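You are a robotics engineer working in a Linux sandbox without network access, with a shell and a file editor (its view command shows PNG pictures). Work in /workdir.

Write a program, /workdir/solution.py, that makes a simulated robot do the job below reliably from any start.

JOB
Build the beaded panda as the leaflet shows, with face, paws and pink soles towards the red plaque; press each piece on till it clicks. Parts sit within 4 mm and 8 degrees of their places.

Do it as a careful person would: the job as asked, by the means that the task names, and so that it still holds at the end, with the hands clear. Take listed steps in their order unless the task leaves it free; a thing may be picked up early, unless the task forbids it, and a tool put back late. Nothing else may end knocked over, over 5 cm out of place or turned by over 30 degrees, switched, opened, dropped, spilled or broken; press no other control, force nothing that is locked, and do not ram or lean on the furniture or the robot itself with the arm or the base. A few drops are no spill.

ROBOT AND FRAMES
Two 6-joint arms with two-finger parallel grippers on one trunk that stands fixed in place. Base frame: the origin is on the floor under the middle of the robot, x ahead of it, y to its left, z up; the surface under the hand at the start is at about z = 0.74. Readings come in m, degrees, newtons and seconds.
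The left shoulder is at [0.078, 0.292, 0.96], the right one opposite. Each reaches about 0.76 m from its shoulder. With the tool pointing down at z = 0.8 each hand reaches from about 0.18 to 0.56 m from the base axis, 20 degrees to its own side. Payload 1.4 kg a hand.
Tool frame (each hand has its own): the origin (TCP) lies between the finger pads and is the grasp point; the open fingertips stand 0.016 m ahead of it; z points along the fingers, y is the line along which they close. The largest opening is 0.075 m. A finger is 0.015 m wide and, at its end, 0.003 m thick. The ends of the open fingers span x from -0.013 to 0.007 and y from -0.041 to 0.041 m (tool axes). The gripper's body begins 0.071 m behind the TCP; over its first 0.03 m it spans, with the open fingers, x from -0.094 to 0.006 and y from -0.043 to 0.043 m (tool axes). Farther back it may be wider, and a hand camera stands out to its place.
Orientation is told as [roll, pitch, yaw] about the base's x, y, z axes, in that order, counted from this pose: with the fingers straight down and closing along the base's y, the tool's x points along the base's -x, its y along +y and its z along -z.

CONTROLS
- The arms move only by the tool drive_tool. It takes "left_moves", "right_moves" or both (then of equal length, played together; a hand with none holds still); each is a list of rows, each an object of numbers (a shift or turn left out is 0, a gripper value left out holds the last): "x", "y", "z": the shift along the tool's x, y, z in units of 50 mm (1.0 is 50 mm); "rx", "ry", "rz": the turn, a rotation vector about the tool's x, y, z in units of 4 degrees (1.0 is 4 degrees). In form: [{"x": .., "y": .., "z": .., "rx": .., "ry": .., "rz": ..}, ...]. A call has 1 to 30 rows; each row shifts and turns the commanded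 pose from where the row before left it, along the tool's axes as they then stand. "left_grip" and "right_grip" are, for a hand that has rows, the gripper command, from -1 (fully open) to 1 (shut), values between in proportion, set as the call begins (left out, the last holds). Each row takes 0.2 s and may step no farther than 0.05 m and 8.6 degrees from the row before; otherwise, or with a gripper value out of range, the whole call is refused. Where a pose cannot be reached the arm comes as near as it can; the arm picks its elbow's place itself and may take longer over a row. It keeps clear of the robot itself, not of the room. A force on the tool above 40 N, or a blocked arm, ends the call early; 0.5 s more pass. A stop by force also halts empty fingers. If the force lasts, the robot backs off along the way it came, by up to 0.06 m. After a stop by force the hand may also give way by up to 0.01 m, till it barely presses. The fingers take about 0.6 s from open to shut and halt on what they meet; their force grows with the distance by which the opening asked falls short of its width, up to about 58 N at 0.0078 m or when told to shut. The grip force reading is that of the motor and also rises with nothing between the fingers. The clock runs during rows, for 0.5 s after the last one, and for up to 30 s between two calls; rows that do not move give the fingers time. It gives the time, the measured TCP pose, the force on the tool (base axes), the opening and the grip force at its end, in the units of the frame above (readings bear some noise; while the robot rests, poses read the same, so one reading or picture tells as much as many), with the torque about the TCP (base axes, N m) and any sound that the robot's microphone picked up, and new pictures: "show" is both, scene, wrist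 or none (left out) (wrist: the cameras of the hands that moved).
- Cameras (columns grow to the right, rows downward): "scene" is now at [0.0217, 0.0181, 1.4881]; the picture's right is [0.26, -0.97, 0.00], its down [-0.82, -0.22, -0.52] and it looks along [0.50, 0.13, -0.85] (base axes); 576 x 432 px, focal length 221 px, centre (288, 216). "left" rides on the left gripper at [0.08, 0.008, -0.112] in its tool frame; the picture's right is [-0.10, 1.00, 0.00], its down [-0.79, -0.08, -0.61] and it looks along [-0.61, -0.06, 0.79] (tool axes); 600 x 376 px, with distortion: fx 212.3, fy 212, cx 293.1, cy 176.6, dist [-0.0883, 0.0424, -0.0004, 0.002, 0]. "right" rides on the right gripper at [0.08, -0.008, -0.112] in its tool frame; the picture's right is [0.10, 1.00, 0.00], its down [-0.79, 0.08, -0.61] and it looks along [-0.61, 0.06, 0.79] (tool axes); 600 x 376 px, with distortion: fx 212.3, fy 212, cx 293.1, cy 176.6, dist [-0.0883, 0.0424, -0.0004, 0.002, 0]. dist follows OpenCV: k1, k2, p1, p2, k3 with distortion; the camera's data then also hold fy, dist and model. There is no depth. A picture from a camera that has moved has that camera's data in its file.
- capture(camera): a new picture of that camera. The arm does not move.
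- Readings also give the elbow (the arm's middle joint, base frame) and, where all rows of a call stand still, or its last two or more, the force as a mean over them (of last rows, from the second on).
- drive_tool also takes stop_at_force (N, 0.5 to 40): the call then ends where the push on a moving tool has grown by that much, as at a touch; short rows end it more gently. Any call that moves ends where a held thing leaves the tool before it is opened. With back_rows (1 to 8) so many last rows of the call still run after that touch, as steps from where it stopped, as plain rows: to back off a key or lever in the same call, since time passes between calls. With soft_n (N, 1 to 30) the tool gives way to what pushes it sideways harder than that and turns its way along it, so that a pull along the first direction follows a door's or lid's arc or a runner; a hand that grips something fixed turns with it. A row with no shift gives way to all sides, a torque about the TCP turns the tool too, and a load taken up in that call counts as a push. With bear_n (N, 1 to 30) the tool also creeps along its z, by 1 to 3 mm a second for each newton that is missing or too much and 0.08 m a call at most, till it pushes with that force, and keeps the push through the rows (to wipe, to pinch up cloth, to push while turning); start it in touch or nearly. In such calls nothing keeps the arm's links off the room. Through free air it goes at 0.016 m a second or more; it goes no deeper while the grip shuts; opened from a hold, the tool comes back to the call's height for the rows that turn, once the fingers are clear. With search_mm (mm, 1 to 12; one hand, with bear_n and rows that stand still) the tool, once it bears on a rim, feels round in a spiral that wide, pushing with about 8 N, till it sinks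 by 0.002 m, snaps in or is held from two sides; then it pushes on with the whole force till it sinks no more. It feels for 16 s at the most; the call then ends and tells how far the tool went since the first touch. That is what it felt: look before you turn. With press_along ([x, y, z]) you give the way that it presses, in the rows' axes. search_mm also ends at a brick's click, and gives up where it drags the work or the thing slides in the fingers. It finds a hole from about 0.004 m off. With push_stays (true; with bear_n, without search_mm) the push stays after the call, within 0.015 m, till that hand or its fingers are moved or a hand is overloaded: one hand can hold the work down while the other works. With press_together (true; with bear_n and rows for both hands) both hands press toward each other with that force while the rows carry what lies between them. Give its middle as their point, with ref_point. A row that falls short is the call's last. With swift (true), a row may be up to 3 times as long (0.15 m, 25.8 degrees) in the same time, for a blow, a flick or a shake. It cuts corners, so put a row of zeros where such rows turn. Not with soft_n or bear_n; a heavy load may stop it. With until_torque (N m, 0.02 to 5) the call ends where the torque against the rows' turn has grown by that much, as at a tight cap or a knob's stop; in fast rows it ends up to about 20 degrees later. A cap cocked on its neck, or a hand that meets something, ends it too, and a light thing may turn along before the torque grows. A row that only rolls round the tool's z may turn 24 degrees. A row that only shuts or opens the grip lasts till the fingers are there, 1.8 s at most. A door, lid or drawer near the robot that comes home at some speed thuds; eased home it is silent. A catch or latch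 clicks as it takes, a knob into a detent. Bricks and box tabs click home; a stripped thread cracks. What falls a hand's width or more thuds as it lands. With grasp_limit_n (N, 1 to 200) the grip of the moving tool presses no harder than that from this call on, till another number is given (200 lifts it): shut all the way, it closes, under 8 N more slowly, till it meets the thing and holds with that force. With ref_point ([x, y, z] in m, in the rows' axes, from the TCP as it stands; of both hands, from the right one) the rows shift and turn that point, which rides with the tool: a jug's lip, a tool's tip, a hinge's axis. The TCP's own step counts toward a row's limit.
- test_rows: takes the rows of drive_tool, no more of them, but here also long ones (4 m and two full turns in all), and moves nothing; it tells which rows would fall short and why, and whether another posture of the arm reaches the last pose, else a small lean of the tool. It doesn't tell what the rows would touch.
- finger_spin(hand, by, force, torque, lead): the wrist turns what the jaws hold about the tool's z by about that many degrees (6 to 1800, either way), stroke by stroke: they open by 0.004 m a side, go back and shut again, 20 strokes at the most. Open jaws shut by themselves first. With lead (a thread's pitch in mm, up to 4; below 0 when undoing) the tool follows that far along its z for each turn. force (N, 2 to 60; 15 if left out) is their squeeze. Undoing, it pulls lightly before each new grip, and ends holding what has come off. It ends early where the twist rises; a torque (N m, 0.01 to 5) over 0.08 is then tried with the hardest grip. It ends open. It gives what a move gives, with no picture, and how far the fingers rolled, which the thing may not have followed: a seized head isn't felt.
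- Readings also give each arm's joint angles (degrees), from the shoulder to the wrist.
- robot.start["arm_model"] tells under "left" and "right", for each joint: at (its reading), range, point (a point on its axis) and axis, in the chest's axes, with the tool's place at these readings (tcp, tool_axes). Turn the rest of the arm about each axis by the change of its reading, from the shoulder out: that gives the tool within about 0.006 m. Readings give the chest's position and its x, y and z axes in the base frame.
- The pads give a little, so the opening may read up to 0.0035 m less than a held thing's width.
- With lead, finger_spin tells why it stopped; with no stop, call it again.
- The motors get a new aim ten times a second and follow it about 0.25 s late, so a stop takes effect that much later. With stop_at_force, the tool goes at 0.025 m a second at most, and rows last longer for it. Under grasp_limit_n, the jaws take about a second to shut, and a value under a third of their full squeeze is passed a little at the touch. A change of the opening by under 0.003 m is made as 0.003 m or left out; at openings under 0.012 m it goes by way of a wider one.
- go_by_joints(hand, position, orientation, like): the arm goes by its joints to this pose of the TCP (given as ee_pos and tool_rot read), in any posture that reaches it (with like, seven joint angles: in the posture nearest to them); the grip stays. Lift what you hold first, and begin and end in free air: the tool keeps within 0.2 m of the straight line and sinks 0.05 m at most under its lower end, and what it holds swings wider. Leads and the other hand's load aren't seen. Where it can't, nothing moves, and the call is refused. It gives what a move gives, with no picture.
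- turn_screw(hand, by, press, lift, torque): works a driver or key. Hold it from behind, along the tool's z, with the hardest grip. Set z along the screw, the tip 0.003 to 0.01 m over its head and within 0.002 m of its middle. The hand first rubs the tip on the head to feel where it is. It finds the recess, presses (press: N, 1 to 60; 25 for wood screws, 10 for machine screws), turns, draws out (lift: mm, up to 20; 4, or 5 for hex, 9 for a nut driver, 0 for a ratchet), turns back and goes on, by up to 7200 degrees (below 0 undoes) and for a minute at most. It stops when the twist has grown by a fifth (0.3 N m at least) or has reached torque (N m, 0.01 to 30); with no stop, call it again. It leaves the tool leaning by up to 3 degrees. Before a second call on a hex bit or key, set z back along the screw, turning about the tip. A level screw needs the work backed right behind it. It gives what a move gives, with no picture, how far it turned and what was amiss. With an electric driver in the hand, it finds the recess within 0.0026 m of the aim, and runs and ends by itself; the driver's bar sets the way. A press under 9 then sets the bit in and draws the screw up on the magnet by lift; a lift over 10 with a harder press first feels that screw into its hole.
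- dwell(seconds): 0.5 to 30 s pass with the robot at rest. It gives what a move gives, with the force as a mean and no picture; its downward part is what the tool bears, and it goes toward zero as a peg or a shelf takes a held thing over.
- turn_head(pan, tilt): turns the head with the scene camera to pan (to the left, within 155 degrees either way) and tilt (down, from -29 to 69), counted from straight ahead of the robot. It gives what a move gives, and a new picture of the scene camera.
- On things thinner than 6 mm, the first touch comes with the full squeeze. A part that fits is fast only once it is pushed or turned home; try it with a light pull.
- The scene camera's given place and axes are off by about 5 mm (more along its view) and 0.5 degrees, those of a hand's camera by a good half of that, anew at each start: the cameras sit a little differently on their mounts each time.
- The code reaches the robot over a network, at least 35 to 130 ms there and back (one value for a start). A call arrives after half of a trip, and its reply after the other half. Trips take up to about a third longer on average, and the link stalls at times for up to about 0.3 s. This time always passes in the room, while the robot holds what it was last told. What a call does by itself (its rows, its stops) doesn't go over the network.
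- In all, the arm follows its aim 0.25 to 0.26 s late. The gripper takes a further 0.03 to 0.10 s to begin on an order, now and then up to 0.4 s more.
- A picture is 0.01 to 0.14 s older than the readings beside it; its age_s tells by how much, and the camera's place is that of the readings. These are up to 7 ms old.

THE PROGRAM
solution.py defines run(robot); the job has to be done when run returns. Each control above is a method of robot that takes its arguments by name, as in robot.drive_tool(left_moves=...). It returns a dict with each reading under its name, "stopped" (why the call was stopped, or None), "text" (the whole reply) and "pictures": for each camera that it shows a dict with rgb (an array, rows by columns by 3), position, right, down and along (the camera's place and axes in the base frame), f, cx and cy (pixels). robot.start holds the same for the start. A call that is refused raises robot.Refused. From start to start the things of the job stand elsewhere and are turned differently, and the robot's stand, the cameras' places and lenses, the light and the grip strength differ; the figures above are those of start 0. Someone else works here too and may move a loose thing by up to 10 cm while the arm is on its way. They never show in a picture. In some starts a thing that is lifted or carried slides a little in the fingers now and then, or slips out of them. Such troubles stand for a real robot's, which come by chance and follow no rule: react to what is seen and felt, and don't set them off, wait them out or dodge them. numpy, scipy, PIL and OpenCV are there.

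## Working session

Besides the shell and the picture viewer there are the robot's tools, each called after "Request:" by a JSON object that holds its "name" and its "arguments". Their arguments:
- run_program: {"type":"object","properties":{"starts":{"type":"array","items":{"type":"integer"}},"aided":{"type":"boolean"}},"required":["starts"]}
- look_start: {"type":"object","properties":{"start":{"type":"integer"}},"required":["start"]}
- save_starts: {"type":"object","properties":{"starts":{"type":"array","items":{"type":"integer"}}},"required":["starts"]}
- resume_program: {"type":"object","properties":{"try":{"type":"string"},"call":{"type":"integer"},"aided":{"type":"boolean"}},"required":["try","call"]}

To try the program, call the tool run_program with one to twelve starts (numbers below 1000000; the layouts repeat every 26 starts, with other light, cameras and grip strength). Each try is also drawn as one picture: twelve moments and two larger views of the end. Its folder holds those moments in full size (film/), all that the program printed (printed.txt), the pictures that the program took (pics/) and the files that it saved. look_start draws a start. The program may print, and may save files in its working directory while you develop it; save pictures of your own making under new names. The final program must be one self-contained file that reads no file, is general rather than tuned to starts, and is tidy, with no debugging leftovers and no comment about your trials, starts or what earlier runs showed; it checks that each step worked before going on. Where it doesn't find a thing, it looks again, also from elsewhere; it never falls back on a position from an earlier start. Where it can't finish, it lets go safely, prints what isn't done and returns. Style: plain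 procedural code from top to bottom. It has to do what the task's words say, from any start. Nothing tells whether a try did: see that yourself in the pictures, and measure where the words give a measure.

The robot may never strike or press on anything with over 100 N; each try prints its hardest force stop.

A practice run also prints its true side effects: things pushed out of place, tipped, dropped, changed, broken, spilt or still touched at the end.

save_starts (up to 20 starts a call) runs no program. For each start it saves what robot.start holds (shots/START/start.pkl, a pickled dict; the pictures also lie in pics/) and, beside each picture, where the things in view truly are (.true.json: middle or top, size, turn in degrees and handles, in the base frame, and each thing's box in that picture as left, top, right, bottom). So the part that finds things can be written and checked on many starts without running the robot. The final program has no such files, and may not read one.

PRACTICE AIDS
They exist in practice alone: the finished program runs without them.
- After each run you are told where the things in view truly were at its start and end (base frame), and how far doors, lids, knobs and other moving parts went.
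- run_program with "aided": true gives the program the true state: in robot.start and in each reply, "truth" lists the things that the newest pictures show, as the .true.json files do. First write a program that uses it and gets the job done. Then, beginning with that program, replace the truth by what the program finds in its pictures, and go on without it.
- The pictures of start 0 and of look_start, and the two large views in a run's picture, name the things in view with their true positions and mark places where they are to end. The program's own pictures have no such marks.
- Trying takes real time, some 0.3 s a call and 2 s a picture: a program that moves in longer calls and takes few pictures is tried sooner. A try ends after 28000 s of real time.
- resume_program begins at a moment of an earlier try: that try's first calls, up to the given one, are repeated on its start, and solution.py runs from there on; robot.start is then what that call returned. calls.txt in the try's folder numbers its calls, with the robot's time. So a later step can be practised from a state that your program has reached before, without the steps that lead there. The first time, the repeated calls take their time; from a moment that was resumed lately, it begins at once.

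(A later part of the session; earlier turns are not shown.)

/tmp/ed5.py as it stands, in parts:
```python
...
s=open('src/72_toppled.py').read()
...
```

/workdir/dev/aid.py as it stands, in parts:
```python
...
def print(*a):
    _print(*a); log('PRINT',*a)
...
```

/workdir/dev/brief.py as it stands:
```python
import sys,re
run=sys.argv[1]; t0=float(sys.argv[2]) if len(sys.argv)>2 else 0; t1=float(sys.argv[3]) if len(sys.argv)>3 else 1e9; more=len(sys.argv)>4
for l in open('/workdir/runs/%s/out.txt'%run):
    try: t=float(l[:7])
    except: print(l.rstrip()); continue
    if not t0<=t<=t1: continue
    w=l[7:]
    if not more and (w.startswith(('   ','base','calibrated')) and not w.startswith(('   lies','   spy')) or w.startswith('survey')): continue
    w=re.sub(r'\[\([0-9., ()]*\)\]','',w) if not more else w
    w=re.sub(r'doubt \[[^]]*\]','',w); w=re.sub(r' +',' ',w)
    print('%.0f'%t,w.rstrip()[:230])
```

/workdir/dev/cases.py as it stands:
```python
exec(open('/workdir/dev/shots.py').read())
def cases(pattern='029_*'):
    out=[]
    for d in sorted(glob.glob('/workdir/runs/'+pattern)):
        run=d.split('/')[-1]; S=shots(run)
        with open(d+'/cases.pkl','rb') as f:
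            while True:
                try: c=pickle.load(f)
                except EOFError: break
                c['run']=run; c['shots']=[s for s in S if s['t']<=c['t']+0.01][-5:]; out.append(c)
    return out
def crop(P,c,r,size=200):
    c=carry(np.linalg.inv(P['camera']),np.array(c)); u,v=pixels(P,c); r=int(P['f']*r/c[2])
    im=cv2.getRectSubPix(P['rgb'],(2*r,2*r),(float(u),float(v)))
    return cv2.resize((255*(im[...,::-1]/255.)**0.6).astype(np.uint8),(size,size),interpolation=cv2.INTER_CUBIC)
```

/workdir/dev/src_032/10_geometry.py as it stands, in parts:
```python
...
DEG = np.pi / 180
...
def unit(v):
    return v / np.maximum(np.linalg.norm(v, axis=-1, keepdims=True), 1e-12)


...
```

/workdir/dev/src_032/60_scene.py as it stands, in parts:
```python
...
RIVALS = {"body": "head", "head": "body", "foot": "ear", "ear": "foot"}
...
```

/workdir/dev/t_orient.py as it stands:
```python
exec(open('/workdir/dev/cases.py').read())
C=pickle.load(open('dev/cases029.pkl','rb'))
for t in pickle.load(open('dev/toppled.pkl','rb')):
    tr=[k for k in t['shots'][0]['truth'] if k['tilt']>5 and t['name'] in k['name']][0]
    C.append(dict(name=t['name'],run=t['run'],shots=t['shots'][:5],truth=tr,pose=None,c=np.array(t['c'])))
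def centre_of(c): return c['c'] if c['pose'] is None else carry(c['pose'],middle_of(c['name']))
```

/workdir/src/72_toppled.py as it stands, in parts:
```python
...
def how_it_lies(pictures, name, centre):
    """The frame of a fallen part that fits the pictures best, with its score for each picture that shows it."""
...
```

```bash
cd /workdir && cat src/50_motion.py
```

```text
# ---------------------------------------------------------------- moving
# A stance is (x, y, z, heading, tilt): the fingers close along a level line and lean by tilt towards the heading.

WORLD = {}
OPEN = 0.075
CELL = 2 * MM
CORNER = np.array([0.0, -0.7])
GRID = (480, 750)
MARGINS = np.array([1, 2, 4, 7])
SHELF = (0.147, 0.89)
BULGES = np.array([(59, 0, -166, 40), (0, 33, -14, 28), (0, -33, -14, 28), (7, 48, -50, 20), (7, -48, -50, 20), (-65, 0, -114, 78)]) * MM


class Trouble(Exception):
    """A step went wrong and has to be begun again."""


class NoWay(Trouble):
    """The arm can't move as it should."""


def pose_of(stance):
    stance = np.asarray(stance, float)
    return frame(stance[..., :3], stance[..., 3:4] * Z) @ frame(turn=(np.pi - stance[..., 4:5]) * Y)


def stance_of(T):
    heading = np.arctan2(-T[0, 1], T[1, 1])
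    return np.r_[T[:3, 3], heading, np.arctan2(T[0, 2] * np.cos(heading) + T[1, 2] * np.sin(heading), -T[2, 2])]


def raised(T, height):
    return frame(height * Z) @ T


def tool_reading(hand):
    reply = WORLD["reply"]
    turn = Rotation.from_euler("xyz", reply[hand + "_tool_rot"], degrees=True) * Rotation.from_rotvec(np.pi * Y)
    return frame(reply[hand + "_ee_pos"], turn.as_rotvec())


def joints_now(hand):
    return backward(hand, tool_reading(hand))


def tool_now(hand):
    return true_tool(hand, joints_now(hand))


def opening_now(hand):
    return WORLD["reply"][hand + "_grip_width"]


def hear(reply):
    WORLD["reply"] = reply
    WORLD["clicked"] |= "snap" in str(reply.get("heard"))
    return reply


def send(hand, rows, **extra):
    return hear(WORLD["robot"].drive_tool(**{hand + "_moves": rows}, **extra))


def jump(hand, joints):
    """Moves through free air to these joint readings, and so makes the commanded pose known."""
    T = forward(hand, joints)[0]
    angles = Rotation.from_matrix(T[:3, :3] @ np.diag([-1, 1, -1])).as_euler("xyz", degrees=True)
    try:
        hear(WORLD["robot"].go_by_joints(hand=hand, position=T[:3, 3].tolist(), orientation=angles.tolist()))
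    except WORLD["robot"].Refused:
        T = tool_reading(hand)
    ARMS[hand].update(command=T, lag=np.zeros(6), goal=None)


def rows_along(hand, path, step, turn):
    """Rows of at most this step that lead the command through these joint readings, and where they leave it."""
    if not np.isfinite(path).all():
        raise NoWay("a pose is out of reach")
    command, rows = ARMS[hand]["command"], []
    for joints in path:
        start = command
        way = between(start, forward(hand, joints)[0])
        count = int(max(np.linalg.norm(way[:3]) / step, np.linalg.norm(way[3:]) / turn)) + 1
        for k in range(1, count + 1):
            T = start @ nudge(way * k / count)
            row = between(command, T) / np.repeat([50 * MM, 4 * DEG], 3)
            rows.append(dict(zip(("x", "y", "z", "rx", "ry", "rz"), row.tolist())))
            command = T
    return rows, command


def in_reach(hand, path):
    """Asks the robot whether it can follow these joint readings."""
    path = [path[k] for k in np.unique(np.linspace(0, len(path) - 1, 14).round().astype(int))]
    rows = rows_along(hand, path, 1.0, np.pi)[0]
    return "fall short" not in WORLD["robot"].test_rows(**{hand + "_moves": rows})["text"]


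def drive(hand, path, step=25 * MM, opening=None):
    """Leads the command through these joint readings."""
    rows, ARMS[hand]["command"] = rows_along(hand, path, step, min(2.5 * DEG + step * 3, 8 * DEG))
    rows += [{}] * (4 if opening is not None else 0)
    extra = {} if opening is None else {hand + "_grip": float(np.clip(1 - 2 * opening / OPEN, -1, 1))}
    for first in range(0, len(rows), 30):
        reply = send(hand, rows[first:first + 30], **extra)
        if reply["stopped"] or "out of reach" in reply["text"]:
            jump(hand, joints_now(hand))
            raise Trouble(reply["stopped"]) if reply["stopped"] else NoWay("a move fell short")


def ease(hand, T):
    """A short move to a true tool frame. What the soft joints lagged behind the last one is made up for."""
    arm = ARMS[hand]
    if arm["goal"] is not None:
        arm["lag"] = np.clip(arm["lag"] + 0.8 * (arm["goal"] - joints_now(hand)), -4 * DEG, 4 * DEG)
    arm["goal"] = joints_for(hand, T)
    drive(hand, [arm["goal"] + arm["lag"]], step=6 * MM)


def load_of(hand):
    """The shape of what the hand holds, in the tool's frame."""
    held = ARMS[hand]["held"]
    return moved(mount(hand) @ held["frame"], SHAPES[held["name"]]) if held else []


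def bulk_of(hand, opening):
    """Points all over the hand and its load, in the tool's frame."""
    return np.vstack([hand_points(opening), hand_points(opening_now(hand)), cloud(load_of(hand), 5 * MM)])


def snapshot(hand):
    """A picture of the hand's camera, taken once the arm has come to rest."""
    for _ in range(4):
        before = tool_reading(hand)
        picture = send(hand, [{}], show="wrist")["pictures"][hand]
        if np.linalg.norm(between(before, tool_reading(hand)) * np.repeat([1, 0.15], 3)) < 0.6 * MM:
            break
    hiding = moved(np.linalg.inv(mount(hand)), gripper(opening_now(hand)))
    return dict(picture, table=table_tint(picture["rgb"][:260:3, ::3]), joints=joints_now(hand), camera=tool_now(hand) @ mount(hand),
                opening=opening_now(hand), load=load_of(hand), hidden=covered(picture, hiding), maps={}, slack=1)


def cells(points):
    index = ((points[..., :2] - CORNER) / CELL).astype(int)
    return index[..., 0].clip(0, GRID[0] - 1), index[..., 1].clip(0, GRID[1] - 1)


def relief(points, ground=TABLE):
    """Height maps of these points, widened by each of the margins."""
    heights = np.zeros(GRID, np.float32) + np.float32(ground)
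    heights[:int(SHELF[0] / CELL) + 1] = SHELF[1]
    np.maximum.at(heights, cells(points), points[:, 2].astype(np.float32))
    heights = cv2.morphologyEx(heights, cv2.MORPH_CLOSE, disc(1))
    return np.array([cv2.dilate(heights, disc(margin)) for margin in MARGINS])


def clearance(T, points, maps):
    """For each frame, how many of the margins these points keep from everything below and beside them."""
    placed = carry(T.astype(np.float32), points.astype(np.float32))
    rows, columns = cells(placed)
    return sum(np.all(placed[..., 2] > heights[rows, columns], -1).astype(int) for heights in maps)


def joint_room(hand, T):
    """How far the joints may turn, at these true tool frames, till they reach a limit or the hand meets the trunk."""
    joints = joints_for(hand, T)
    room = np.nan_to_num(np.minimum(joints - LOWEST, HIGHEST - joints).min(-1), nan=-1)
    x, y, z = np.moveaxis(carry(forward(hand, np.nan_to_num(joints))[0], BULGES[:, :3]), -1, 0)
    shelf = np.hypot((x - SHELF[0]).clip(0), (z - SHELF[1]).clip(0))
    post = np.hypot((np.hypot(x - SHOULDER[hand][0], y - SHOULDER[hand][1]) - 0.05).clip(0), (z - 1.02).clip(0))
    return np.minimum(room, (np.minimum(shelf, post) - BULGES[:, 3]).min(-1) / 0.15)


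def routes(hand, start, goal, points, maps):
    """Clear ways between two stances, the best first, each a list of tool frames; they run in arcs about the shoulder."""
    centre = SHOULDER[hand][:2]
    ends = np.array([start, goal])
    bearing = np.arctan2(*(ends[:, :2] - centre).T[::-1])
    ends = np.c_[np.hypot(*(ends[:, :2] - centre).T), bearing, ends[:, 2], wrap(ends[:, 3] - bearing), ends[:, 4]]
    plans = [ends]
    for height, pull, bow in combos([0, 20, 45, 70, 100, 140, 180], [0, 40, 90, 160], [0, -90, 90]) * MM:
        turns = ends.copy()
        turns[:, 2] = np.maximum(ends[:, 2], ends[:, 2].min() + height)
        turns[:, 0] = np.minimum(ends[:, 0], ends[:, 0].max() - pull)
        middle = [turns.mean(0) + [bow, 0, 0, 0, 0]] if bow else []
        plans.append(np.array([ends[0], turns[0], *middle, turns[1], ends[1]]))
    scale = np.array([1, 0.45, 1.5, 0.1, 0.15])
    plans.sort(key=lambda plan: np.linalg.norm(np.diff(plan, axis=0) * scale, axis=1).sum())
    tight = []
    for plan in plans:
        legs = [np.linspace(a, b, int(np.linalg.norm((b - a) * scale) / (12 * MM)) + 2)[1:]
                for a, b in zip(plan, plan[1:]) if np.any(a != b) or len(plan) == 2] or [plan[-1:]]
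        legs = [pose_of(np.c_[centre + leg[:, :1] * np.c_[np.cos(leg[:, 1]), np.sin(leg[:, 1])], leg[:, 2], leg[:, 3] + leg[:, 1], leg[:, 4]])
                for leg in legs]
        poses = np.concatenate(legs)
        # The hand may be nearer to things at the two ends than on the way.
        from_end = np.minimum(np.arange(len(poses)), np.arange(len(poses))[::-1])
        if np.any(joint_room(hand, poses) < np.where(from_end < 2, -0.5, 1) * DEG):
            continue
        kept = clearance(raised(poses, -np.minimum(from_end, 3)[:, None] * 4 * MM), points, maps)
        score = (kept + np.maximum(2 - from_end, 0) * (kept > 0)).min()
        way = np.concatenate([np.concatenate([leg[:-1][::-2][::-1], leg[-1:], leg[-1:]]) for leg in legs])[:-1]
        if score >= len(MARGINS):
            yield way
        elif score >= 2:
            tight.append((-score, len(tight), way))
    yield from (way for _, _, way in sorted(tight))


def travel(hand, T, opening=None):
    """Rises till the hand is clear, and moves by a clear way to a true tool frame."""
    points, maps = bulk_of(hand, opening or opening_now(hand)), WORLD["airways"]
    escape = raised(tool_now(hand), np.arange(16)[:, None] * 10 * MM)
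    escape = escape[:1 + np.argmax((clearance(escape, points, maps) >= 2) & (joint_room(hand, escape) > 0))]
    for way in islice(routes(hand, stance_of(escape[-1]), stance_of(T), points, maps), 8):
        path = list(joints_for(hand, np.concatenate([escape[1:], way[:-1], T[None]])))
        if in_reach(hand, path):
            break
    else:
        raise NoWay("no clear way for the " + hand + " hand")
    ARMS[hand].update(lag=np.zeros(6), goal=path[-1])
    drive(hand, path, 16 * MM if ARMS[hand]["held"] else 35 * MM, opening)
    if np.linalg.norm(between(tool_now(hand), T)[:3]) > 40 * MM:
        jump(hand, joints_now(hand))
        raise Trouble("the " + hand + " hand did not get where it was sent")


def parked(hand):
    side = np.sign(SHOULDER[hand][1])
    return pose_of([0.23, 0.47 * side, 1.0, 45 * DEG * side, 12 * DEG])


def park(hand):
    """Takes a hand out of the scene camera's way; where the maps show no way, it folds up first and then swings aside."""
    if np.linalg.norm(between(tool_now(hand), parked(hand))[:3]) < 30 * MM:
        return
    try:
        travel(hand, parked(hand), None if ARMS[hand]["held"] else OPEN)
    except NoWay:
        start, goal = joints_now(hand), joints_for(hand, parked(hand))
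        high = np.where([1, 0, 0, 0, 1, 1], start, joints_for(hand, raised(parked(hand), 0.1)))
        drive(hand, list(np.linspace(start.clip(LOWEST, HIGHEST), high, 30)[2:]) + list(np.linspace(high, goal, 12)), 30 * MM)
```

```bash
cd /workdir && python dev/brief.py 032_start22 0 545 | cut -c1-170; python dev/brief.py 032_start22 860 1400 m | grep -E "press moved|sink to -2|PRESSED|PRINT|load|send" | cut -c1-170 | head -70; cat dev/presses.py
```

```text
38 PRINT the plinth is not where it seemed to be
90 plan body left 0.0 (-12, 2, 22) grasp [-30. 20.] [-12. 2. 22.] yaw 0.0 tilt 0 -> 0
115 located left body [604. 371.3 739.5] yaw -0.0 TRUE-est [11. -5.3 0.5] yaw 0.0 tilt 0
115 plan body left 0.0 (-12, 2, 22) grasp [-15. 20.] [-12. 2. 22.] yaw 0.0 tilt 0 -> 0
149 DROPPED body at [359.4 204.9 829.2] base [359.6 221.4 740. ] yaw 95.9 {((0.368, 0.209, 0.793), 0)}
152 PRINT the held thing left the tool
186 put down [ 333. -109. 740.] yaw -30.0 0
196 plan body left 0.2 (-12, 2, 22) grasp [-105. 10.] [-12. 2. 22.] yaw 0.0 tilt 0 -> 0
241  lies body -1.2 0
241  lies head -8.2 101
241 FALLEN left body [ 338.7 -115.6 741.8] yaw -0.1 tilt 1 TRUE body off [6.1 0.3 2.7] tilt 0 yaw -53.0
267 located left body [ 338.8 -117.1 741.1] yaw -0.1 TRUE-est [ 6.2 2.1 -1.1] yaw 0.1 tilt 0
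267 plan body left 0.2 (-12, 2, 22) grasp [-45.1 10. ] [-12. 2. 22.] yaw 0.0 tilt 0 -> 0
320 PRESSED ON [-12. 2. 22.] yaw 0.0
333 plan foot left 6.1 (-34, -38, 22) grasp [-105. 0.] [-34. -38. 22.] yaw 0.0 tilt 0 -> 0
374 located left foot [459.1 24.1 739.6] yaw 60.1 TRUE-est [ 7.9 -0.1 0.4] yaw -1.1 tilt 0
374 plan foot left 10.4 None grasp [-29.9 30. ] [349. 59. 740.] yaw 30.0 tilt 0 -> 0
411 put down [349. 59. 740.] yaw 30.0 0
420 plan foot left 5.0 (-34, -38, 22) grasp [-60. 0.] [-34. -38. 22.] yaw 0.0 tilt 0 -> 0
461 located left foot [352.1 57.5 739.8] yaw 29.9 TRUE-est [ 7.9 -0.5 0.2] yaw 0.1 tilt 0
461 plan foot left 5.0 (-34, -38, 22) grasp [-60.1 0. ] [-34. -38. 22.] yaw 0.0 tilt 0 -> 0
485 DROPPED foot at [350.7 61.5 824.7] base [360.2 225.3 740. ] yaw 95.9 {((0.574, -0.236, 0.751), 0), ((0.357, 0.058, 0.751), 0)}
488 PRINT the held thing left the tool
497 plan foot left 5.0 (-34, -38, 22) grasp [-90. 0.] [-34. -38. 22.] yaw 0.0 tilt 0 -> 0
893  load foot w 22.3 shift(tool) [0.4 0.2 0. ] turn(tool) [-0. -0. 0.2] match 1.00 n 18 TRUE-est [ 8.4 0.4 -0. ] yaw -0.3 tilt 0
913  sink to -2.0 True off [ 0.4 -0.3 0.5] F [-0.5, 0.3, 3.2]
914  press moved [ 0.1 0.1 -0.2] [ 0. -0.1 0. ] part z 0.3 F [0.8, 0.3, 5.8] False
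916  press moved [-0.1 0.6 -1.1] [-0.1 -0.1 0. ] part z -0.6 F [-0.1, -0.9, 12.1] False
918  press moved [-0. 0.5 -2.8] [-0.1 0. 0. ] part z -2.3 F [-0.5, 0.3, 15.8] False
919  press moved [-0.2 0.5 -3.3] [-0.1 0. 0. ] part z -2.8 F [1.0, -0.1, 20.3] False
921  press moved [-0.6 0.9 -4.2] [-0.1 -0.1 0. ] part z -3.7 F [1.8, -1.6, 25.9] False
922  press moved [-0.4 0.2 -4.2] [-0.2 0.3 0.1] part z -3.7 F [-0.4, -0.8, 25.9] False
935  sink to -2.0 False off [-0.3 -0.2 5.2] F [-1.6, -0.9, 3.7]
942  sink to -2.0 False off [ 1.2 -0.7 8.8] F [-1.0, 0.2, 0.4]
953  sink to -2.0 False off [ 0.6 -0.1 5.3] F [-0.6, 0.1, 2.5]
961  sink to -2.0 False off [ 1.3 -0.3 7.2] F [0.0, -0.2, 0.3]
972  sink to -2.0 False off [1. 0.4 6. ] F [-0.8, -0.2, 3.4]
983  sink to -2.0 False off [ 0.4 -0.4 6.5] F [1.3, 0.0, 6.3]
994  sink to -2.0 False off [0.9 0.2 6. ] F [-0.6, 0.6, 5.9]
1001  sink to -2.0 False off [ 0.4 -0.2 10.1] F [1.2, 0.2, 0.8]
1013  sink to -2.0 True off [ 1.1 -0.9 0.3] F [0.0, 0.5, 2.4]
1014  press moved [ 0.5 1.1 -0.6] [ 0. 0. -0.2] part z -0.3 F [0.3, -0.3, 4.5] False
1016  press moved [ 0.4 0.6 -1.6] [-0.2 -0.1 0. ] part z -1.3 F [0.3, 0.2, 11.0] False
1018  press moved [ 0.3 1.1 -3.1] [-0.2 -0.1 0.2] part z -2.8 F [0.0, -0.9, 16.8] False
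1020  press moved [ 0.3 1.7 -3.6] [-0.2 -0.1 0.1] part z -3.3 F [1.3, -0.2, 21.2] False
1021  press moved [-0. 1.5 -4.4] [-0.3 0. 0.2] part z -4.1 F [0.0, -0.2, 25.5] False
1023  press moved [ 0.1 2.4 -4.6] [-0.3 -0.2 0.1] part z -4.3 F [0.1, 0.4, 27.9] False
1026 PRINT the foot does not go on
1182  load foot w 22.3 shift(tool) [-0.4 0.2 -0.1] turn(tool) [-0. -0. -0.1] match 0.94 n 18 TRUE-est [ 6.9 1. -1.9] yaw 0.8 tilt 0
1205  sink to -2.0 True off [ 0.5 -1.3 0.1] F [-1.3, 1.4, 3.6]
1207  press moved [-0.1 0.1 0. ] [ 0.2 0.2 -0. ] part z 0.1 F [-0.8, -0.5, 4.4] False
1208  press moved [-0.6 0.2 -1. ] [ 0.2 0.1 -0.1] part z -0.9 F [0.3, 0.2, 11.7] False
1210  press moved [-1. 0.5 -2.4] [ 0.2 0.1 -0.1] part z -2.3 F [0.7, 0.4, 16.6] False
1212  press moved [-1.3 0.9 -3.1] [ 0.2 0.4 -0.1] part z -3.0 F [0.7, -0.3, 20.3] False
1214  press moved [-1.5 1.1 -3.1] [ 0.2 0.4 -0.1] part z -3.0 F [-0.2, -0.6, 19.0] False
1216  press moved [-1.4 1.3 -3.1] [ 0.2 0.4 -0.1] part z -3.0 F [-0.5, -0.4, 20.1] False
1228  sink to -2.0 True off [-1.1 -0.5 -0.5] F [-1.4, 0.0, 3.2]
1239  sink to -2.0 False off [ 0.4 -0.1 6.2] F [0.2, 0.0, 6.8]
1249  sink to -2.0 False off [0.3 0.1 6.1] F [-2.9, 1.0, 7.6]
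1262  sink to -2.0 True off [ 0.6 0. -0.4] F [0.2, 1.3, 4.7]
1272  sink to -2.0 False off [1.8 0.2 6.4] F [0.3, 0.1, 5.8]
1284  sink to -2.0 False off [ 0. -0.6 6.2] F [1.2, 0.0, 6.7]
1295  sink to -2.0 False off [-0.1 -0.2 6.4] F [-0.4, 0.9, 5.7]
1306  sink to -2.0 False off [1.3 0.5 6. ] F [-2.0, -0.3, 5.5]
1319  sink to -2.0 True off [-0.4 0.1 0.3] F [-1.3, -0.3, 3.5]
1320  press moved [-0.4 -0. -0.1] [ 0.1 0.1 -0. ] part z 0.2 F [-1.2, 0.0, 3.7] False
1322  press moved [-1.1 0.1 -1. ] [ 0.2 0.2 -0. ] part z -0.7 F [-0.6, 0.2, 9.6] False
1324  send left 5 ['heard: snap'] F [-0.1, -1.1, 14.3] w 0.0221
1324  press moved [-1.5 -0.4 -2.9] [0.2 0.1 0.1] part z -2.7 F [-0.1, -1.1, 14.3] True
1324 PRESSED ON [-34. -38. 22.] yaw 0.0
import re,sys,glob
for f in sorted(glob.glob('/workdir/runs/%s_start*/out.txt'%sys.argv[1])):
    name=None;cur=[];g=''
    for l in open(f):
        m=re.search(r'plan (\w+) (\w+) \S+ .*grasp (\[.*?\])',l)
        if m: g=m.group(2)+m.group(3)
        m=re.search(r'load (\w+).*TRUE-est \[(.*?)\] yaw (\S+) tilt (\d+)',l)
        if m: name=m.group(1); le=[float(x) for x in m.group(2).split()]; ly=float(m.group(3)); tl=m.group(4)
        m=re.search(r'update plinth.*TRUE-est \[(.*?)\] yaw (\S+)',l)
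        if m and name: pe=[float(x) for x in m.group(1).split()]; rel='(%.1f %.1f %.1f y%.0f t%s)'%(*[a-b for a,b in zip(le,pe)],ly-float(m.group(2)),tl); cur=[]
        m=re.search(r'part z (\S+) F \[(.*?)\] (\w+)',l)
        if m: cur.append(m.group(1)+('' if float(m.group(2).split(',')[2])<9.5 else '/%.0f'%float(m.group(2).split(',')[2]))+('*' if m.group(3)=='True' else ''))
        if 'PRESSED' in l or 'not go on' in l: print(f.split('/')[3][4:],l[:7],name,g,rel,' '.join(cur),'' if 'PRESSED' in l else 'FAIL')
```

```bash
cd /workdir && cat src/75_plan.py; sed -n 1,60p src/60_scene.py
```

```text
# ---------------------------------------------------------------- planning
# The steps of the leaflet, each with its places in the plinth's frame, in mm.

STEPS = [("body", [(-12, 2, 22)]), ("foot", [(-34, -38, 22), (10, -38, 22)]), ("tail", [(-12, 44, 22)]), ("yoke", [(-12, 2, 72.5)]),
         ("head", [(-12, 2, 91.7)]), ("ear", [(-29, 2, 133.7), (5, 2, 133.7)]), ("stalk", [(50, -13, 22)]), ("sprig", [(50, -13, 138)])]
# Where a part is gripped: at this height, with the fingertips no lower than that, and how wide it is there.
GRIPS = {"body": (24.5, 8, 55), "foot": (9.4, 2.5, 23), "tail": (9, 2.5, 19.5), "yoke": (8, 2.0, 55), "head": (20.7, 6, 54),
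         "ear": (7.1, 2.0, 21.5), "stalk": (103, 85, 11), "sprig": (13, 8.5, 16)}
# What it costs to close the fingers at an angle to a part's x axis, in steps of 15 degrees up to 90.
SKEW = {"foot": [0, 3, 9, np.inf, np.inf, 9, 4], "yoke": [0, 5, 12] + [np.inf] * 4, "head": [0, 1, 2, 3, 5, np.inf, np.inf]}
HEADINGS = np.arange(24) * 15 * DEG
TILTS = np.arange(-30, 51, 10) * DEG
HOVER = 62 * MM


def pad_depth(height, floor, tilts):
    """How far ahead of the tool's origin a point at this height is gripped, for the fingertips to stay above the floor."""
    tips = (16 * np.cos(tilts) + np.maximum(7 * np.sin(tilts), -6 * np.sin(tilts))) * MM
    return (np.maximum(floor + tips - height, 3 * MM) + 3 * MM * np.sin(tilts)) / (np.cos(tilts) + 0.2 * np.sin(tilts))


def tool_frames(depths, tilts):
    """Tool frames, by heading and tilt, that have the origin between their pads at these depths."""
    poses = pose_of(np.c_[np.zeros((len(HEADINGS) * len(tilts), 3)), combos(HEADINGS, tilts)]).reshape(len(HEADINGS), len(tilts), 4, 4)
    return poses @ frame(-np.c_[0.2 * depths - 3 * MM, 0 * depths, depths])


def grasps(name):
    """The tool's frames in the part's frame, by heading and tilt."""
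    height, floor, _ = np.array(GRIPS[name]) * MM
    return frame(height * Z + (name == "yoke") * 2 * MM * Y) @ tool_frames(pad_depth(height, floor, TILTS), TILTS)


def stretch(hand, poses):
    """What it costs the arm to come down to these tool frames; infinite where it cannot."""
    hover = np.maximum(TABLE + HOVER + 15 * MM - poses[..., 2:3, 3], 35 * MM)
    room = np.minimum(joint_room(hand, poses), joint_room(hand, raised(poses, hover)) + 2 * DEG)
    return np.where((room > 4 * DEG) & (hand in usable_hands()), 4 * ramp(room, 18 * DEG, 4 * DEG) ** 2, np.inf)


def crowding(poses, opening, maps, need):
    kept = clearance(poses, hand_points(opening), maps)
    return np.where(kept >= need, np.array([9, 4, 1.5, 0.6, 0])[kept], np.inf)


def effort(hand, poses, opening, maps, need):
    cost = stretch(hand, poses)
    cost[np.isfinite(cost)] += crowding(poses[np.isfinite(cost)], opening, maps, need)
    return cost


def pick_effort(hand, name, pose, maps):
    return effort(hand, pose @ grasps(name), min(GRIPS[name][2] * MM + 14 * MM, OPEN), maps, 2)


def place_effort(hand, name, pose, maps):
    return effort(hand, pose @ grasps(name), GRIPS[name][2] * MM + 6 * MM, maps, 1)


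def grasp_cost(name):
    """Favours a slight tilt, a grip that does not twist the part, and a camera that faces the part's front."""
    skew = np.round(np.abs(wrap(2 * HEADINGS - np.pi)) / (30 * DEG)).astype(int)
    cost = np.array(SKEW.get(name, [0] * 7))[skew] + 0.7 * (name in ("foot", "head")) * (1 - np.sin(HEADINGS)) / 2
    on_paws = np.where((name == "yoke") & (np.sin(HEADINGS) < 0)[:, None], [np.inf] * 4 + [6, 0, 0, 0, 0], 0)
    return cost[:, None] + np.array([5, 3, 1.5, 0.3, 0, 0, 0.7, 2, 5]) + on_paws


def like_turns(name):
    """The turns, in steps of the headings, that leave a part looking the same."""
    return range(0, len(HEADINGS), 1 if name == "stalk" else max(SYMMETRY.get(name, 0) // 15, 1))


def change_to(hand):
    return 1.0 * (hand != WORLD["hand"])


def reluctance(thing, hand, shape):
    """A hand that has left a thing to the other one is asked last; after repeated troubles, chance brings new grips."""
    return 60.0 * (hand == thing["shunned"]) + RANDOM.uniform(0, np.clip(3 * (WORLD["troubles"] - 1), 0, 12), shape)


def best_transfer(name, picks, places):
    """The cost, hand, grasp and the part's turn of the cheapest way from a pick to a place, given their efforts by hand."""
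    costs = np.array([[picks[hand] + grasp_cost(name) + np.roll(places[hand], -turn, 0) + 0.3 * abs(wrap(HEADINGS[turn])) + change_to(hand)
                       for turn in like_turns(name)] for hand in HANDS])
    hand, turn, heading, tilt = np.unravel_index(np.argmin(costs), costs.shape)
    return costs.min(), HANDS[hand], grasps(name)[heading, tilt], frame(turn=HEADINGS[like_turns(name)[turn]] * Z)


def free_spots(maps, radius, count):
    """Spots in the middle of the table, spread out, that have this much room round them."""
    room = ndimage.distance_transform_edt((maps[0] < TABLE + 1 * MM) & WORLD["tabletop"]) * CELL
    merit = np.minimum(room, radius + 35 * MM) - 0.15 * np.linalg.norm((SPOTS_OF_TABLE[..., :2] - [0.4, 0]) * [1.5, 1], axis=-1)
    merit[(room < radius) | ~WORK_AREA] = -np.inf
    spots = []
    while len(spots) < count and np.isfinite(merit.max()):
        spots.append(SPOTS_OF_TABLE.reshape(-1, 3)[np.argmax(merit)])
        merit[np.linalg.norm(SPOTS_OF_TABLE - spots[-1], axis=-1) < 70 * MM] = -np.inf
    return spots


def plan_move(thing, places, maps):
    """How to bring a loose part to one of these places: straight, or by way of a free spot where it can be gripped anew."""
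    name = part_of(thing["name"])
    picks = {hand: pick_effort(hand, name, part_frame(thing), maps) + reluctance(thing, hand, (len(HEADINGS), 1)) for hand in HANDS}
    goals = [{hand: place_effort(hand, name, WORLD["base"] @ frame(np.array(place) * MM), maps) for hand in HANDS} for place in places]
    plans = []
    for place, goal in zip(places, goals):
        cost, hand, grasp, turn = best_transfer(name, picks, goal)
        plans.append({"cost": cost, "hand": hand, "grasp": grasp, "place": place, "target": frame(np.array(place) * MM) @ turn})
    if min(plan["cost"] for plan in plans) > (9 if name == "stalk" else 4.5):
        for spot in free_spots(maps, 55 * MM, 10):
            there = {hand: pick_effort(hand, name, standing(*spot[:2]), maps) for hand in HANDS}
            for turn in range(len(HEADINGS) // len(like_turns(name))):
                turned = {hand: np.roll(there[hand], -turn, 0) for hand in HANDS}
                cost, hand, grasp, again = best_transfer(name, picks, turned)
                cost += 4 + min(best_transfer(name, turned, goal)[0] for goal in goals)
                plans.append({"cost": cost, "hand": hand, "grasp": grasp, "place": None, "target": standing(*spot[:2], HEADINGS[turn]) @ again})
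    return min(plans, key=lambda plan: plan["cost"])


def plan_righting(thing, maps):
    """How to turn a toppled part as near upright as one grip allows: the hand leans one way to take it, the other to put it down."""
    name, pose = part_of(thing["name"]), part_frame(thing)
    height, _, width = np.array(GRIPS[name]) * MM
    leans = np.arange(-60, 61, 5) * DEG
    steep = np.where((leans < -41 * DEG) | (leans > 46 * DEG), np.inf, 0)
    depths = pad_depth(min(height, width / 2), 2 * MM, leans)
    frames = tool_frames(depths if name == "stalk" else np.full(len(leans), depths[steep == 0].max()), leans)
    picks = frame(carry(pose, height * Z), np.arctan2(pose[1, 2], pose[0, 2]) * Z) @ frames
    sits = np.linalg.inv(picks) @ pose
    axes = (frames[0] @ sits[:, :, None])[..., :3, 2]
    left = np.arccos(axes[..., 2].clip(-1, 1))
    faces = np.round(np.arctan2(-axes[..., 1:2], -axes[..., :1]) / HEADINGS[1]).astype(int) + np.arange(len(HEADINGS))
    skew = np.sin(HEADINGS)[:, None] ** 2 * (10 if name in ("body", "tail", "ear", "head") else 100)
    turning = (skew + steep)[..., None] + 20 * left + steep
    if name == "stalk":
        # The stalk is stood on its end at one go, or else laid down again as it was taken.
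        turning = np.where(left < 8 * DEG, (skew + steep)[..., None] + 40 * left, np.where(np.eye(len(leans)), turning, np.inf))
    pick = {hand: effort(hand, picks, min(width + 14 * MM, OPEN), maps, 2) + change_to(hand) + reluctance(thing, hand, picks.shape[:2])
            for hand in HANDS}
    plans = [{"cost": np.inf}]
    for spot in free_spots(maps, (85 if name == "stalk" else 60) * MM, 8):
        there = {hand: effort(hand, frame(spot + (height if name == "stalk" else width / 2) * Z) @ frames, width + 12 * MM, maps, 2) for hand in HANDS}
        # A part that needs a second turn is put down so that a hand can lean towards its hole there.
        onward = np.min([[each[:, 20], np.roll(each[:, 4], len(HEADINGS) // 2)] for each in there.values()], (0, 1)).clip(max=12)
        for hand in HANDS:
            costs = (pick[hand][..., None] + turning)[..., None] + there[hand].T + (left[..., None] > 15 * DEG) * onward[faces % len(HEADINGS)]
            heading, lean, second, turn = np.unravel_index(np.argmin(costs), costs.shape)
            target = frames[turn, second] @ sits[heading, lean]
            if left[heading, lean, second] < 8 * DEG:
                target = frame(turn=yaw_of(target) * Z)
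            points = carry(target, np.vstack([piece for piece, _ in SHAPES[name]]))
            target = frame(spot - np.r_[(points.min(0) + points.max(0))[:2] / 2, points[:, 2].min()]) @ target
            plans.append({"cost": costs.min(), "hand": hand, "grasp": np.linalg.inv(sits[heading, lean]), "place": None, "target": target})
    return min(plans, key=lambda plan: plan["cost"])


def plan_for(thing, name, places):
    """The next move for a thing, taken as this kind of part; if there is none, the fingers may go nearer to what is round it."""
    maps, thing = chart(thing), dict(thing, name=name)
    for nearer in range(4):
        tight = np.array([cv2.erode(heights, disc(nearer)) for heights in maps])
        plan = plan_righting(thing, tight) if toppled(thing) else plan_move(thing, places, tight)
        if np.isfinite(plan["cost"]):
            return plan
    return None


def building_effort(bases, steps):
    """What it costs to press the parts of these steps on, with the plinth at each of these frames."""
    built, total = WORLD["built"], 0
    for name, places in steps:
        for place in np.array(places) * MM:
            poses = frame(place) @ grasps(name)
            maps = relief(cloud(moved(standing(0.5, 0), built), 2.5 * MM))
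            cost = crowding(standing(0.5, 0) @ poses, GRIPS[name][2] * MM + 6 * MM, maps, 1) + grasp_cost(name)
            usable = cost < cost.min() + 6
            usable[1::2] &= usable.sum() < 60
            total += np.min([stretch(hand, bases[:, None] @ poses[usable]) + cost[usable] for hand in HANDS], (0, 2)).clip(max=40)
            built = built + moved(frame(place), SHAPES[name])
    return total


def plan_shift(steps):
    """A way to slide the plinth, by the body, to where the parts of these steps go on with less effort; none if it may stay."""
    body, base = frame(np.array(STEPS[0][1][0]) * MM), WORLD["base"]
    room = ndimage.distance_transform_edt((chart(base=False)[0] < TABLE + 1 * MM) & WORLD["tabletop"]) * CELL
    moves = combos(np.arange(-120, 121, 20) * MM, np.arange(-120, 121, 20) * MM, np.array([-90, -65, -45, -26, -13, 0, 13, 26, 45, 65, 90]) * DEG)
    lengths = np.hypot(*moves.T[:2])
    moves, lengths = moves[np.argsort(lengths + 0.05 * np.abs(moves[:, 2]))], lengths[np.argsort(lengths + 0.05 * np.abs(moves[:, 2]))]
    shares = moves[:, None] * np.linspace(0, 1, 11)[:, None]
    ways = frame(shares * [1, 1, 0]) @ base @ body @ frame(turn=shares * Z) @ np.linalg.inv(body)
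    free = room[cells(carry(ways, cloud(PLINTH[:1], 12 * MM)))].min(-1)
    clear = np.all(free >= np.clip(free[0, 0], 4 * MM, 12 * MM), 1) & (free[:, -1] >= min(free[0, 0], 26 * MM)) & (ways[:, -1, 0, 3] > 0.3)
    clear[0] = True
    costs = (4 + 15 * lengths + 1.5 * np.abs(moves[:, 2]) + 2 * ((lengths > 42 * MM) | (np.abs(moves[:, 2]) > 27 * DEG)))[clear]
    costs[0] = 0
    ways = ways[clear]
    costs += building_effort(ways[:, -1], steps)
    poses = body @ grasps("body")
    for index in np.argsort(costs)[:min(np.sum(costs < costs[0]), 30)]:
        efforts = np.array([pick_effort(hand, "body", base @ body, WORLD["maps"]) + grasp_cost("body")
                            + stretch(hand, ways[index, 5::5, None, None] @ poses).sum(0) for hand in HANDS])
        hand, heading, tilt = np.unravel_index(np.argmin(efforts), efforts.shape)
        if efforts.min() < 8:
            return {"hand": HANDS[hand], "grasp": poses[heading, tilt], "way": np.linalg.inv(base) @ ways[index]}
    return None


# ---------------------------------------------------------------- what is on the table
# WORLD["things"] lists the loose parts, each with its name, frame and score; WORLD["base"] is the plinth's frame.

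RIVALS = {"body": "head", "head": "body", "foot": "ear", "ear": "foot"}
# The stalk comes in a holder; once it has fallen it stands by itself, or lies flat or with one end propped up.
LYING = {kind + " stalk": frame((5.3 + 62 * abs(np.sin(slant * DEG))) * MM * Z, (90 + slant) * DEG * X) @ frame(-62 * MM * Z)
         for kind, slant in (("lying", 0), ("rising", -12), ("drooping", 12))}
STALKS = {"stalk": frame(6 * MM * Z), "standing stalk": frame(), **LYING}
SYMMETRY = {"plinth": 360, "foot": 360, "yoke": 360, "head": 360, "sprig": 120, "stalk": 90, **dict.fromkeys(LYING, 360)}
SPOTS_OF_TABLE = np.stack(np.meshgrid(*[CORNER[k] + (np.arange(GRID[k]) + 0.5) * CELL for k in (0, 1)], [TABLE], indexing="ij"), -1)[:, :, 0]
WORK_AREA = (SPOTS_OF_TABLE[..., 0] > 0.16) & (SPOTS_OF_TABLE[..., 0] < 0.76) & (np.abs(SPOTS_OF_TABLE[..., 1]) < 0.64)


def part_of(name):
    return name.split()[-1]


def part_frame(thing):
    return thing["pose"] @ STALKS.get(thing["name"], frame())


def loose_shape(name):
    if name == "stalk":
        return SHAPES["holder"] + [drum(0, 0, 5.3, 30, 124, "green")]
    return moved(STALKS.get(name, frame()), SHAPES[part_of(name)])


def turns_of(name, step):
    return np.arange(0, SYMMETRY.get(name, 1), step / 3 if name in LYING else step) * DEG


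def kinds_like(name):
    """This kind of part, and what is easily taken for it and has still to be built in."""
    if name in LYING:
        return list(LYING)
    return [kind for kind in (name, RIVALS.get(name)) if kind in dict(WORLD["steps"])] or [name]


def wide_view(picture):
    """A picture of the whole table, enlarged, with colour maps that go by the contrast to the table nearby."""
    rgb = cv2.resize(picture["rgb"], None, fx=2, fy=2, interpolation=cv2.INTER_CUBIC)
    clipped = rgb[..., 0] > 245
    tint = np.dstack(against_table({"table": table_tint(picture["rgb"])}, rgb.astype(np.float32))).astype(np.float32)
    tint[clipped, 0] = 0
    smooth = cv2.GaussianBlur(tint, (0, 0), 1.5)
    coarse = plain = (np.abs(smooth[..., 0]) < 0.07) & (smooth[..., 1] > 0.6) & (smooth[..., 2] > -0.9)
    for _ in range(3):
        weight = cv2.erode(plain.astype(np.float32), disc(3))[..., None] + np.float32(1e-5)
        sums = cv2.GaussianBlur(np.dstack([smooth * weight, weight])[::4, ::4], (0, 0), 8)
        ground = cv2.resize(sums[..., :3] / sums[..., 3:], rgb.shape[1::-1])
        plain = coarse & np.all(np.abs(smooth - ground) < [0.045, 0.15, 0.3], -1)
    red, yellow, light = np.moveaxis(tint - ground, -1, 0)
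    green, pink = ramp(red, -0.06, -0.25), ramp(red, 0.1, 0.25) * ramp(yellow, -0.5, -0.8)
    black = ramp(light, -0.3, -0.9) * (1 - green)
    wood = np.maximum(ramp(red, 0.015, 0.07), clipped * ramp(yellow, -0.07, -0.18)) * ramp(yellow, -0.75, -0.55) * (1 - black)
    maps = {"green": green, "pink": pink, "black": black, "soled": np.maximum(black, pink), "wood": wood,
            "white": ramp(yellow, -0.35, -0.75) * ramp(light, -0.75, -0.45) * (1 - pink), "brass": ramp(yellow, -0.1, 0.25),
            "table": coarse & np.all(np.abs(smooth - ground) < [0.07, 0.25, 0.45], -1) & ~(clipped & (wood > 0.9))}
```

```bash
cd /workdir && for r in 030 031 032; do python dev/presses.py $r | grep foot | cut -c1-190; done
```

```text
start38  354.9  foot left[75. 20.] (0.9 -1.9 -0.7 y-0 t0)  FAIL
start38  490.1  foot left[90. 30.] (1.5 1.1 -1.5 y4 t0) 1.2 -0.3/10 -1.3/12* 
start38 1082.1  foot left[90. 30.] (2.9 3.0 -5.4 y-176 t109)  FAIL
start38 1288.6  foot left[90. 30.] (1.0 2.0 -6.0 y-168 t107)  FAIL
start39  739.1  foot left[90. 40.] (1.1 -1.2 -2.9 y3 t0) 0.4 -0.8 -1.0* 
start39 1060.9  foot left[90. 40.] (3.5 -3.1 -2.6 y-2 t0) 0.2 -0.9 -1.9* 
start40  285.8  foot right[90. 40.] (3.0 -2.7 -0.3 y0 t0) 0.8 -0.8/12 -2.1/13 -2.2/11* 
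start40  591.5  foot left[75. 20.] (-5.7 -4.4 -6.4 y42 t75)  FAIL
start40  894.1  foot left[90. 40.] (4.0 0.6 -7.6 y-178 t110)  FAIL
start40 1137.7  foot left[90. 40.] (2.5 0.3 -8.8 y179 t118)  FAIL
start41  230.8  foot left[90. 30.] (-2.5 0.4 -0.9 y-4 t1) -0.1 -2.0/10 -2.6* 
start41  339.1  foot left[90. 40.] (-1.2 1.9 0.2 y-3 t1) 0.4 -1.1 -2.7* 
start42  376.8  foot right[90. 40.] (-1.5 -2.5 -2.2 y-2 t1) 0.7 -0.4 -1.7* 
start42  617.2  foot right[90. 30.] (0.3 -2.5 -1.5 y-5 t1) 0.3 -1.3 -1.9/11* 
start43  335.0  foot right[90. 40.] (2.4 -1.0 -1.3 y-2 t0) 0.4 -0.4 -1.0* 
start43  432.1  foot left[-90.   0.] (-0.5 1.2 -4.9 y-1 t1) 2.5 1.0/13 -0.6/13* 
start44  223.0  foot left[-90.   0.] (-0.1 -1.0 -3.2 y2 t0) 2.2 0.2/11* 
start44  325.6  foot left[-105.   10.] (-0.2 -1.7 -2.9 y-3 t0) 2.5 1.7/13 0.2/17* 
start45  236.2  foot left[105.  20.] (2.0 0.4 -2.2 y-2 t0) 3.7 2.3/13* 
start45  550.2  foot left[90. 30.] (5.7 2.5 -6.1 y2 t0) 1.6 0.9/15 -0.1/14* 
start46  220.7  foot left[90. 40.] (-2.3 -1.8 -0.9 y2 t1) 1.4 0.6/12 -0.7/19* 
start46  315.9  foot left[90. 30.] (0.1 0.3 -1.3 y-0 t0) 1.1 0.8/13 -0.4/19* 
start47  232.7  foot left[-90.   0.] (1.9 -0.7 -2.2 y0 t0) 1.6 0.6/14 -0.9/15* 
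start47  477.3  foot right[90. 40.] (0.0 -0.7 -1.1 y1 t0) -0.0 -1.0 -1.9* 
start48  422.2  foot right[90. 40.] (3.3 1.9 1.2 y-1 t0) 0.7 -1.5/10 -2.2/12* 
start48  613.7  foot left[-75.  10.] (-1.5 2.7 -2.9 y1 t1) 1.2 0.1/13 -1.5/16* 
start49  256.3  foot left[90. 30.] (2.8 -1.0 -4.9 y-3 t0) 0.0 -1.5/10 -3.1/12* 
start49  434.3  foot left[90. 40.] (2.0 -0.1 -2.7 y1 t1)  FAIL
start49  565.5  foot left[90. 40.] (3.0 0.9 -3.1 y2 t1) 0.1 -2.3/11 -2.2/10 -2.8* 
start7  594.2  foot left[-39.2  10. ] (-0.6 0.5 14.2 y-2 t3) 3.3 1.4/11* 
start7 1018.3  foot right[43.9 40. ] (-1.6 1.6 -0.4 y-2 t0) 0.1 -1.0 -2.1* 
start13 1612.9  foot left[-69.9  40. ] (-1.7 -2.0 -0.9 y0 t1) 0.7 -0.0 -1.1* 
start16  825.3  foot left[33.1 20. ] (-1.3 -1.3 0.1 y-1 t0) 1.2 -0.2/12 -1.7/17* 
start16 1554.6  foot left[-121.3   10. ] (-2.4 -0.8 -1.0 y-0 t1) 1.0 -0.6/10 -1.7/13* 
start19 1114.7  foot left[56.4 30. ] (-3.2 4.1 -1.5 y0 t0) 0.5 -1.1/12* 
start19 1573.3  foot left[-35.1  30. ] (-4.7 4.4 0.1 y-177 t95)  FAIL
start19 1822.4  foot left[36.1 30. ] (-4.0 0.1 -5.1 y177 t118)  FAIL
start22  746.4  foot left[-59.   0.] (-3.2 0.7 0.4 y0 t1)  FAIL
start22 1026.3  foot left[45.5  0. ] (-2.1 1.8 1.2 y0 t0)  FAIL
start22 1323.8  foot left[-135.6   10. ] (-3.8 2.8 -1.8 y2 t0) 0.2 -0.7/10 -2.7/14* 
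start22 1653.8  foot left[-92.1   0. ] (-2.7 0.2 -0.8 y1 t0) 0.7 -0.5/11 -2.3/15* 
```

```bash
cd /workdir && cat > dev/t_or2.py <<'E'
exec(open('/workdir/dev/t_orient.py').read())
C+=pickle.load(open('dev/cases032.pkl','rb'))
def evaluate(names,rival=False,verbose=True):
    tot={}
    for i,c in enumerate(C):
        name=c['name']
        if name not in names: continue
        if 'P' not in c: c['P']=[pic(s) for s in c['shots']]
        sc,T=how_it_lies(c['P'],name,centre_of(c))
        tilt=np.nan if T is None else np.arccos(T[2,2].clip(-1,1))/DEG; tt=c['truth']['tilt']
        r=how_it_lies(c['P'],RIVALS[name],centre_of(c))[0] if rival and name in RIVALS else -99
        tot.setdefault(name,[]).append((i,tt,tilt,sc,r))
    for n,rows in tot.items():
        a=np.array(rows,float); up=a[:,1]<10; e=np.abs(a[:,1]-a[:,2])
        print('%-5s n %d | upright %d wrong %d | toppled %d said-upright %d off>20 %d med %.1f | rival wins %d | minscore %.1f'%(n,len(a),up.sum(),(up&~(a[:,2]<22)).sum(),(~up).sum(),(~up&(a[:,2]<22)).sum(),(~up&~(e<20)).sum(),np.nanmedian(e[~up]),(a[:,4]>a[:,3]).sum(),a[np.isfinite(a[:,3]),3].min()),
              ' '.join('%d:%d>%.0f'%tuple(r[:3]) for r in a[~(e<20)]) if verbose else '',flush=True)
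E
cat > /tmp/e0.py <<'E'
exec(open('/workdir/dev/t_or2.py').read())
t0=time.time(); evaluate(sys.argv[1].split(',')); print(time.time()-t0)
E
(OMP_NUM_THREADS=1 python /tmp/e0.py foot &  OMP_NUM_THREADS=1 python /tmp/e0.py ear,tail; wait)
```

```text
foot  n 61 | upright 32 wrong 5 | toppled 29 said-upright 7 off>20 7 med 7.8 | rival wins 1 | minscore -12.9 71:80>0 162:0>nan 167:0>30 174:0>47 181:0>48 202:125>0 203:125>0 204:125>0 208:141>0 209:113>0 210:125>0 237:0>82
73.37910532951355
tail  n 30 | upright 5 wrong 1 | toppled 25 said-upright 11 off>20 11 med 15.3 | rival wins 1 | minscore -1.7 2:73>0 7:75>0 10:94>0 16:79>0 36:71>0 38:71>0 50:71>0 53:79>0 77:79>0 84:111>0 137:73>0 183:0>nan
ear   n 45 | upright 26 wrong 4 | toppled 19 said-upright 0 off>20 2 med 2.8 | rival wins 0 | minscore -7.5 93:0>59 166:85>46 168:85>56 192:0>30 234:0>34 235:0>39
85.76390337944031
```

```bash
cd /workdir && grep -n "def likeness" -A22 src/30_vision.py; grep -n "def against_table" -A10 src/30_vision.py
```

```text
66:def likeness(picture, rgb, colour):
67-    """From 0 to 1: how much these pixels look like that material."""
68-    if colour == "soled":
69-        return np.maximum(likeness(picture, rgb, "black"), likeness(picture, rgb, "pink"))
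70-    red, yellow, light = against_table(picture, rgb)
71-    if colour == "black":
72-        return ramp(light + 0.8 * yellow.clip(0, 1), -0.35, -0.85) * ramp(red, -0.25, -0.15)
73-    if colour == "white":
74-        return ramp(yellow, 0.6, 0.3) * ramp(light, -1.1, -0.7) * ramp(red, 0.16, 0.08)
75-    if colour == "green":
76-        return ramp(red, -0.08, -0.3) * ramp(yellow, 0.3, 0.6)
77-    if colour == "pink":
78-        return ramp(red, 0.12, 0.3) * ramp(yellow, 0.4, 0.2)
79-    if colour == "wood":
80-        return ramp(red, 0.015, 0.085) * ramp(yellow, 0.1, 0.3) * ramp(light, -1.6, -1.2)
81-    if colour == "brass":
82-        return ramp(yellow, 0.95, 1.45) * ramp(red, -0.2, -0.1)
83-    return ramp(np.abs(red), 0.075, 0.035) * ramp(yellow, 0.4, 0.6) * ramp(light, -1.3, -0.9)
84-
85-
86-def silhouette(points):
87-    """The rim points of a convex piece given in the camera's axes, in order, and the rim's outward normals."""
88-    ahead = np.flatnonzero(points[:, 2] > 8 * MM)
55:def against_table(picture, rgb):
56-    """Tints relative to the table: its hue at any saturation has no red, and a neutral grey no yellow."""
57-    red, yellow, light = tints(rgb.clip(0))
58-    table_red, table_yellow, table_light = picture["table"]
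59-    return red - table_red - 0.2 * (yellow - table_yellow), 1 + (yellow - table_yellow) / 0.56, light - table_light
60-
61-
62-def ramp(value, low, high):
63-    return np.clip((value - low) / (high - low), 0, 1)
64-
65-
```

```bash
cd /workdir && cat > /tmp/v.py <<'E'
exec(open('/workdir/dev/t_or2.py').read())
rows=[]
for i in map(int,sys.argv[1].split(',')):
    c=C[i]; print(i,c['name'],c['run'],c['truth']['tilt'],len(c['shots']),[int(np.degrees(np.arcsin(unit(s['camera'][:3,3]-centre_of(c))[2]))) for s in c['shots']])
    r=[crop(pic(s),centre_of(c),0.02,150) for s in c['shots']]
    rows.append(np.hstack(r+[np.zeros((150,150,3),np.uint8)]*(7-len(r))))
cv2.imwrite('/tmp/v.png',np.vstack(rows))
E
OMP_NUM_THREADS=1 python /tmp/v.py 10,53,84,137,140,167,174,234
```

```text
10 tail 029_start11 94 5 [56, 46, 66, 66, 63]
53 tail 029_start7 79 5 [53, 56, 64, 39, 58]
84 tail 022_start15 111 5 [38, 38, 75, 61, 68]
137 tail 031_start7 73 7 [63, 32, 31, 33, 53, 42, 45]
140 tail 031_start7 0 7 [78, 37, 33, 32, 39, 46, 60]
167 foot 032_start14 0 7 [79, 71, 31, 34, 41, 48, 53]
174 foot 032_start16 0 7 [59, 63, 38, 31, 36, 41, 27]
234 ear 032_start23 0 7 [73, 78, 33, 28, 33, 49, 38]
```

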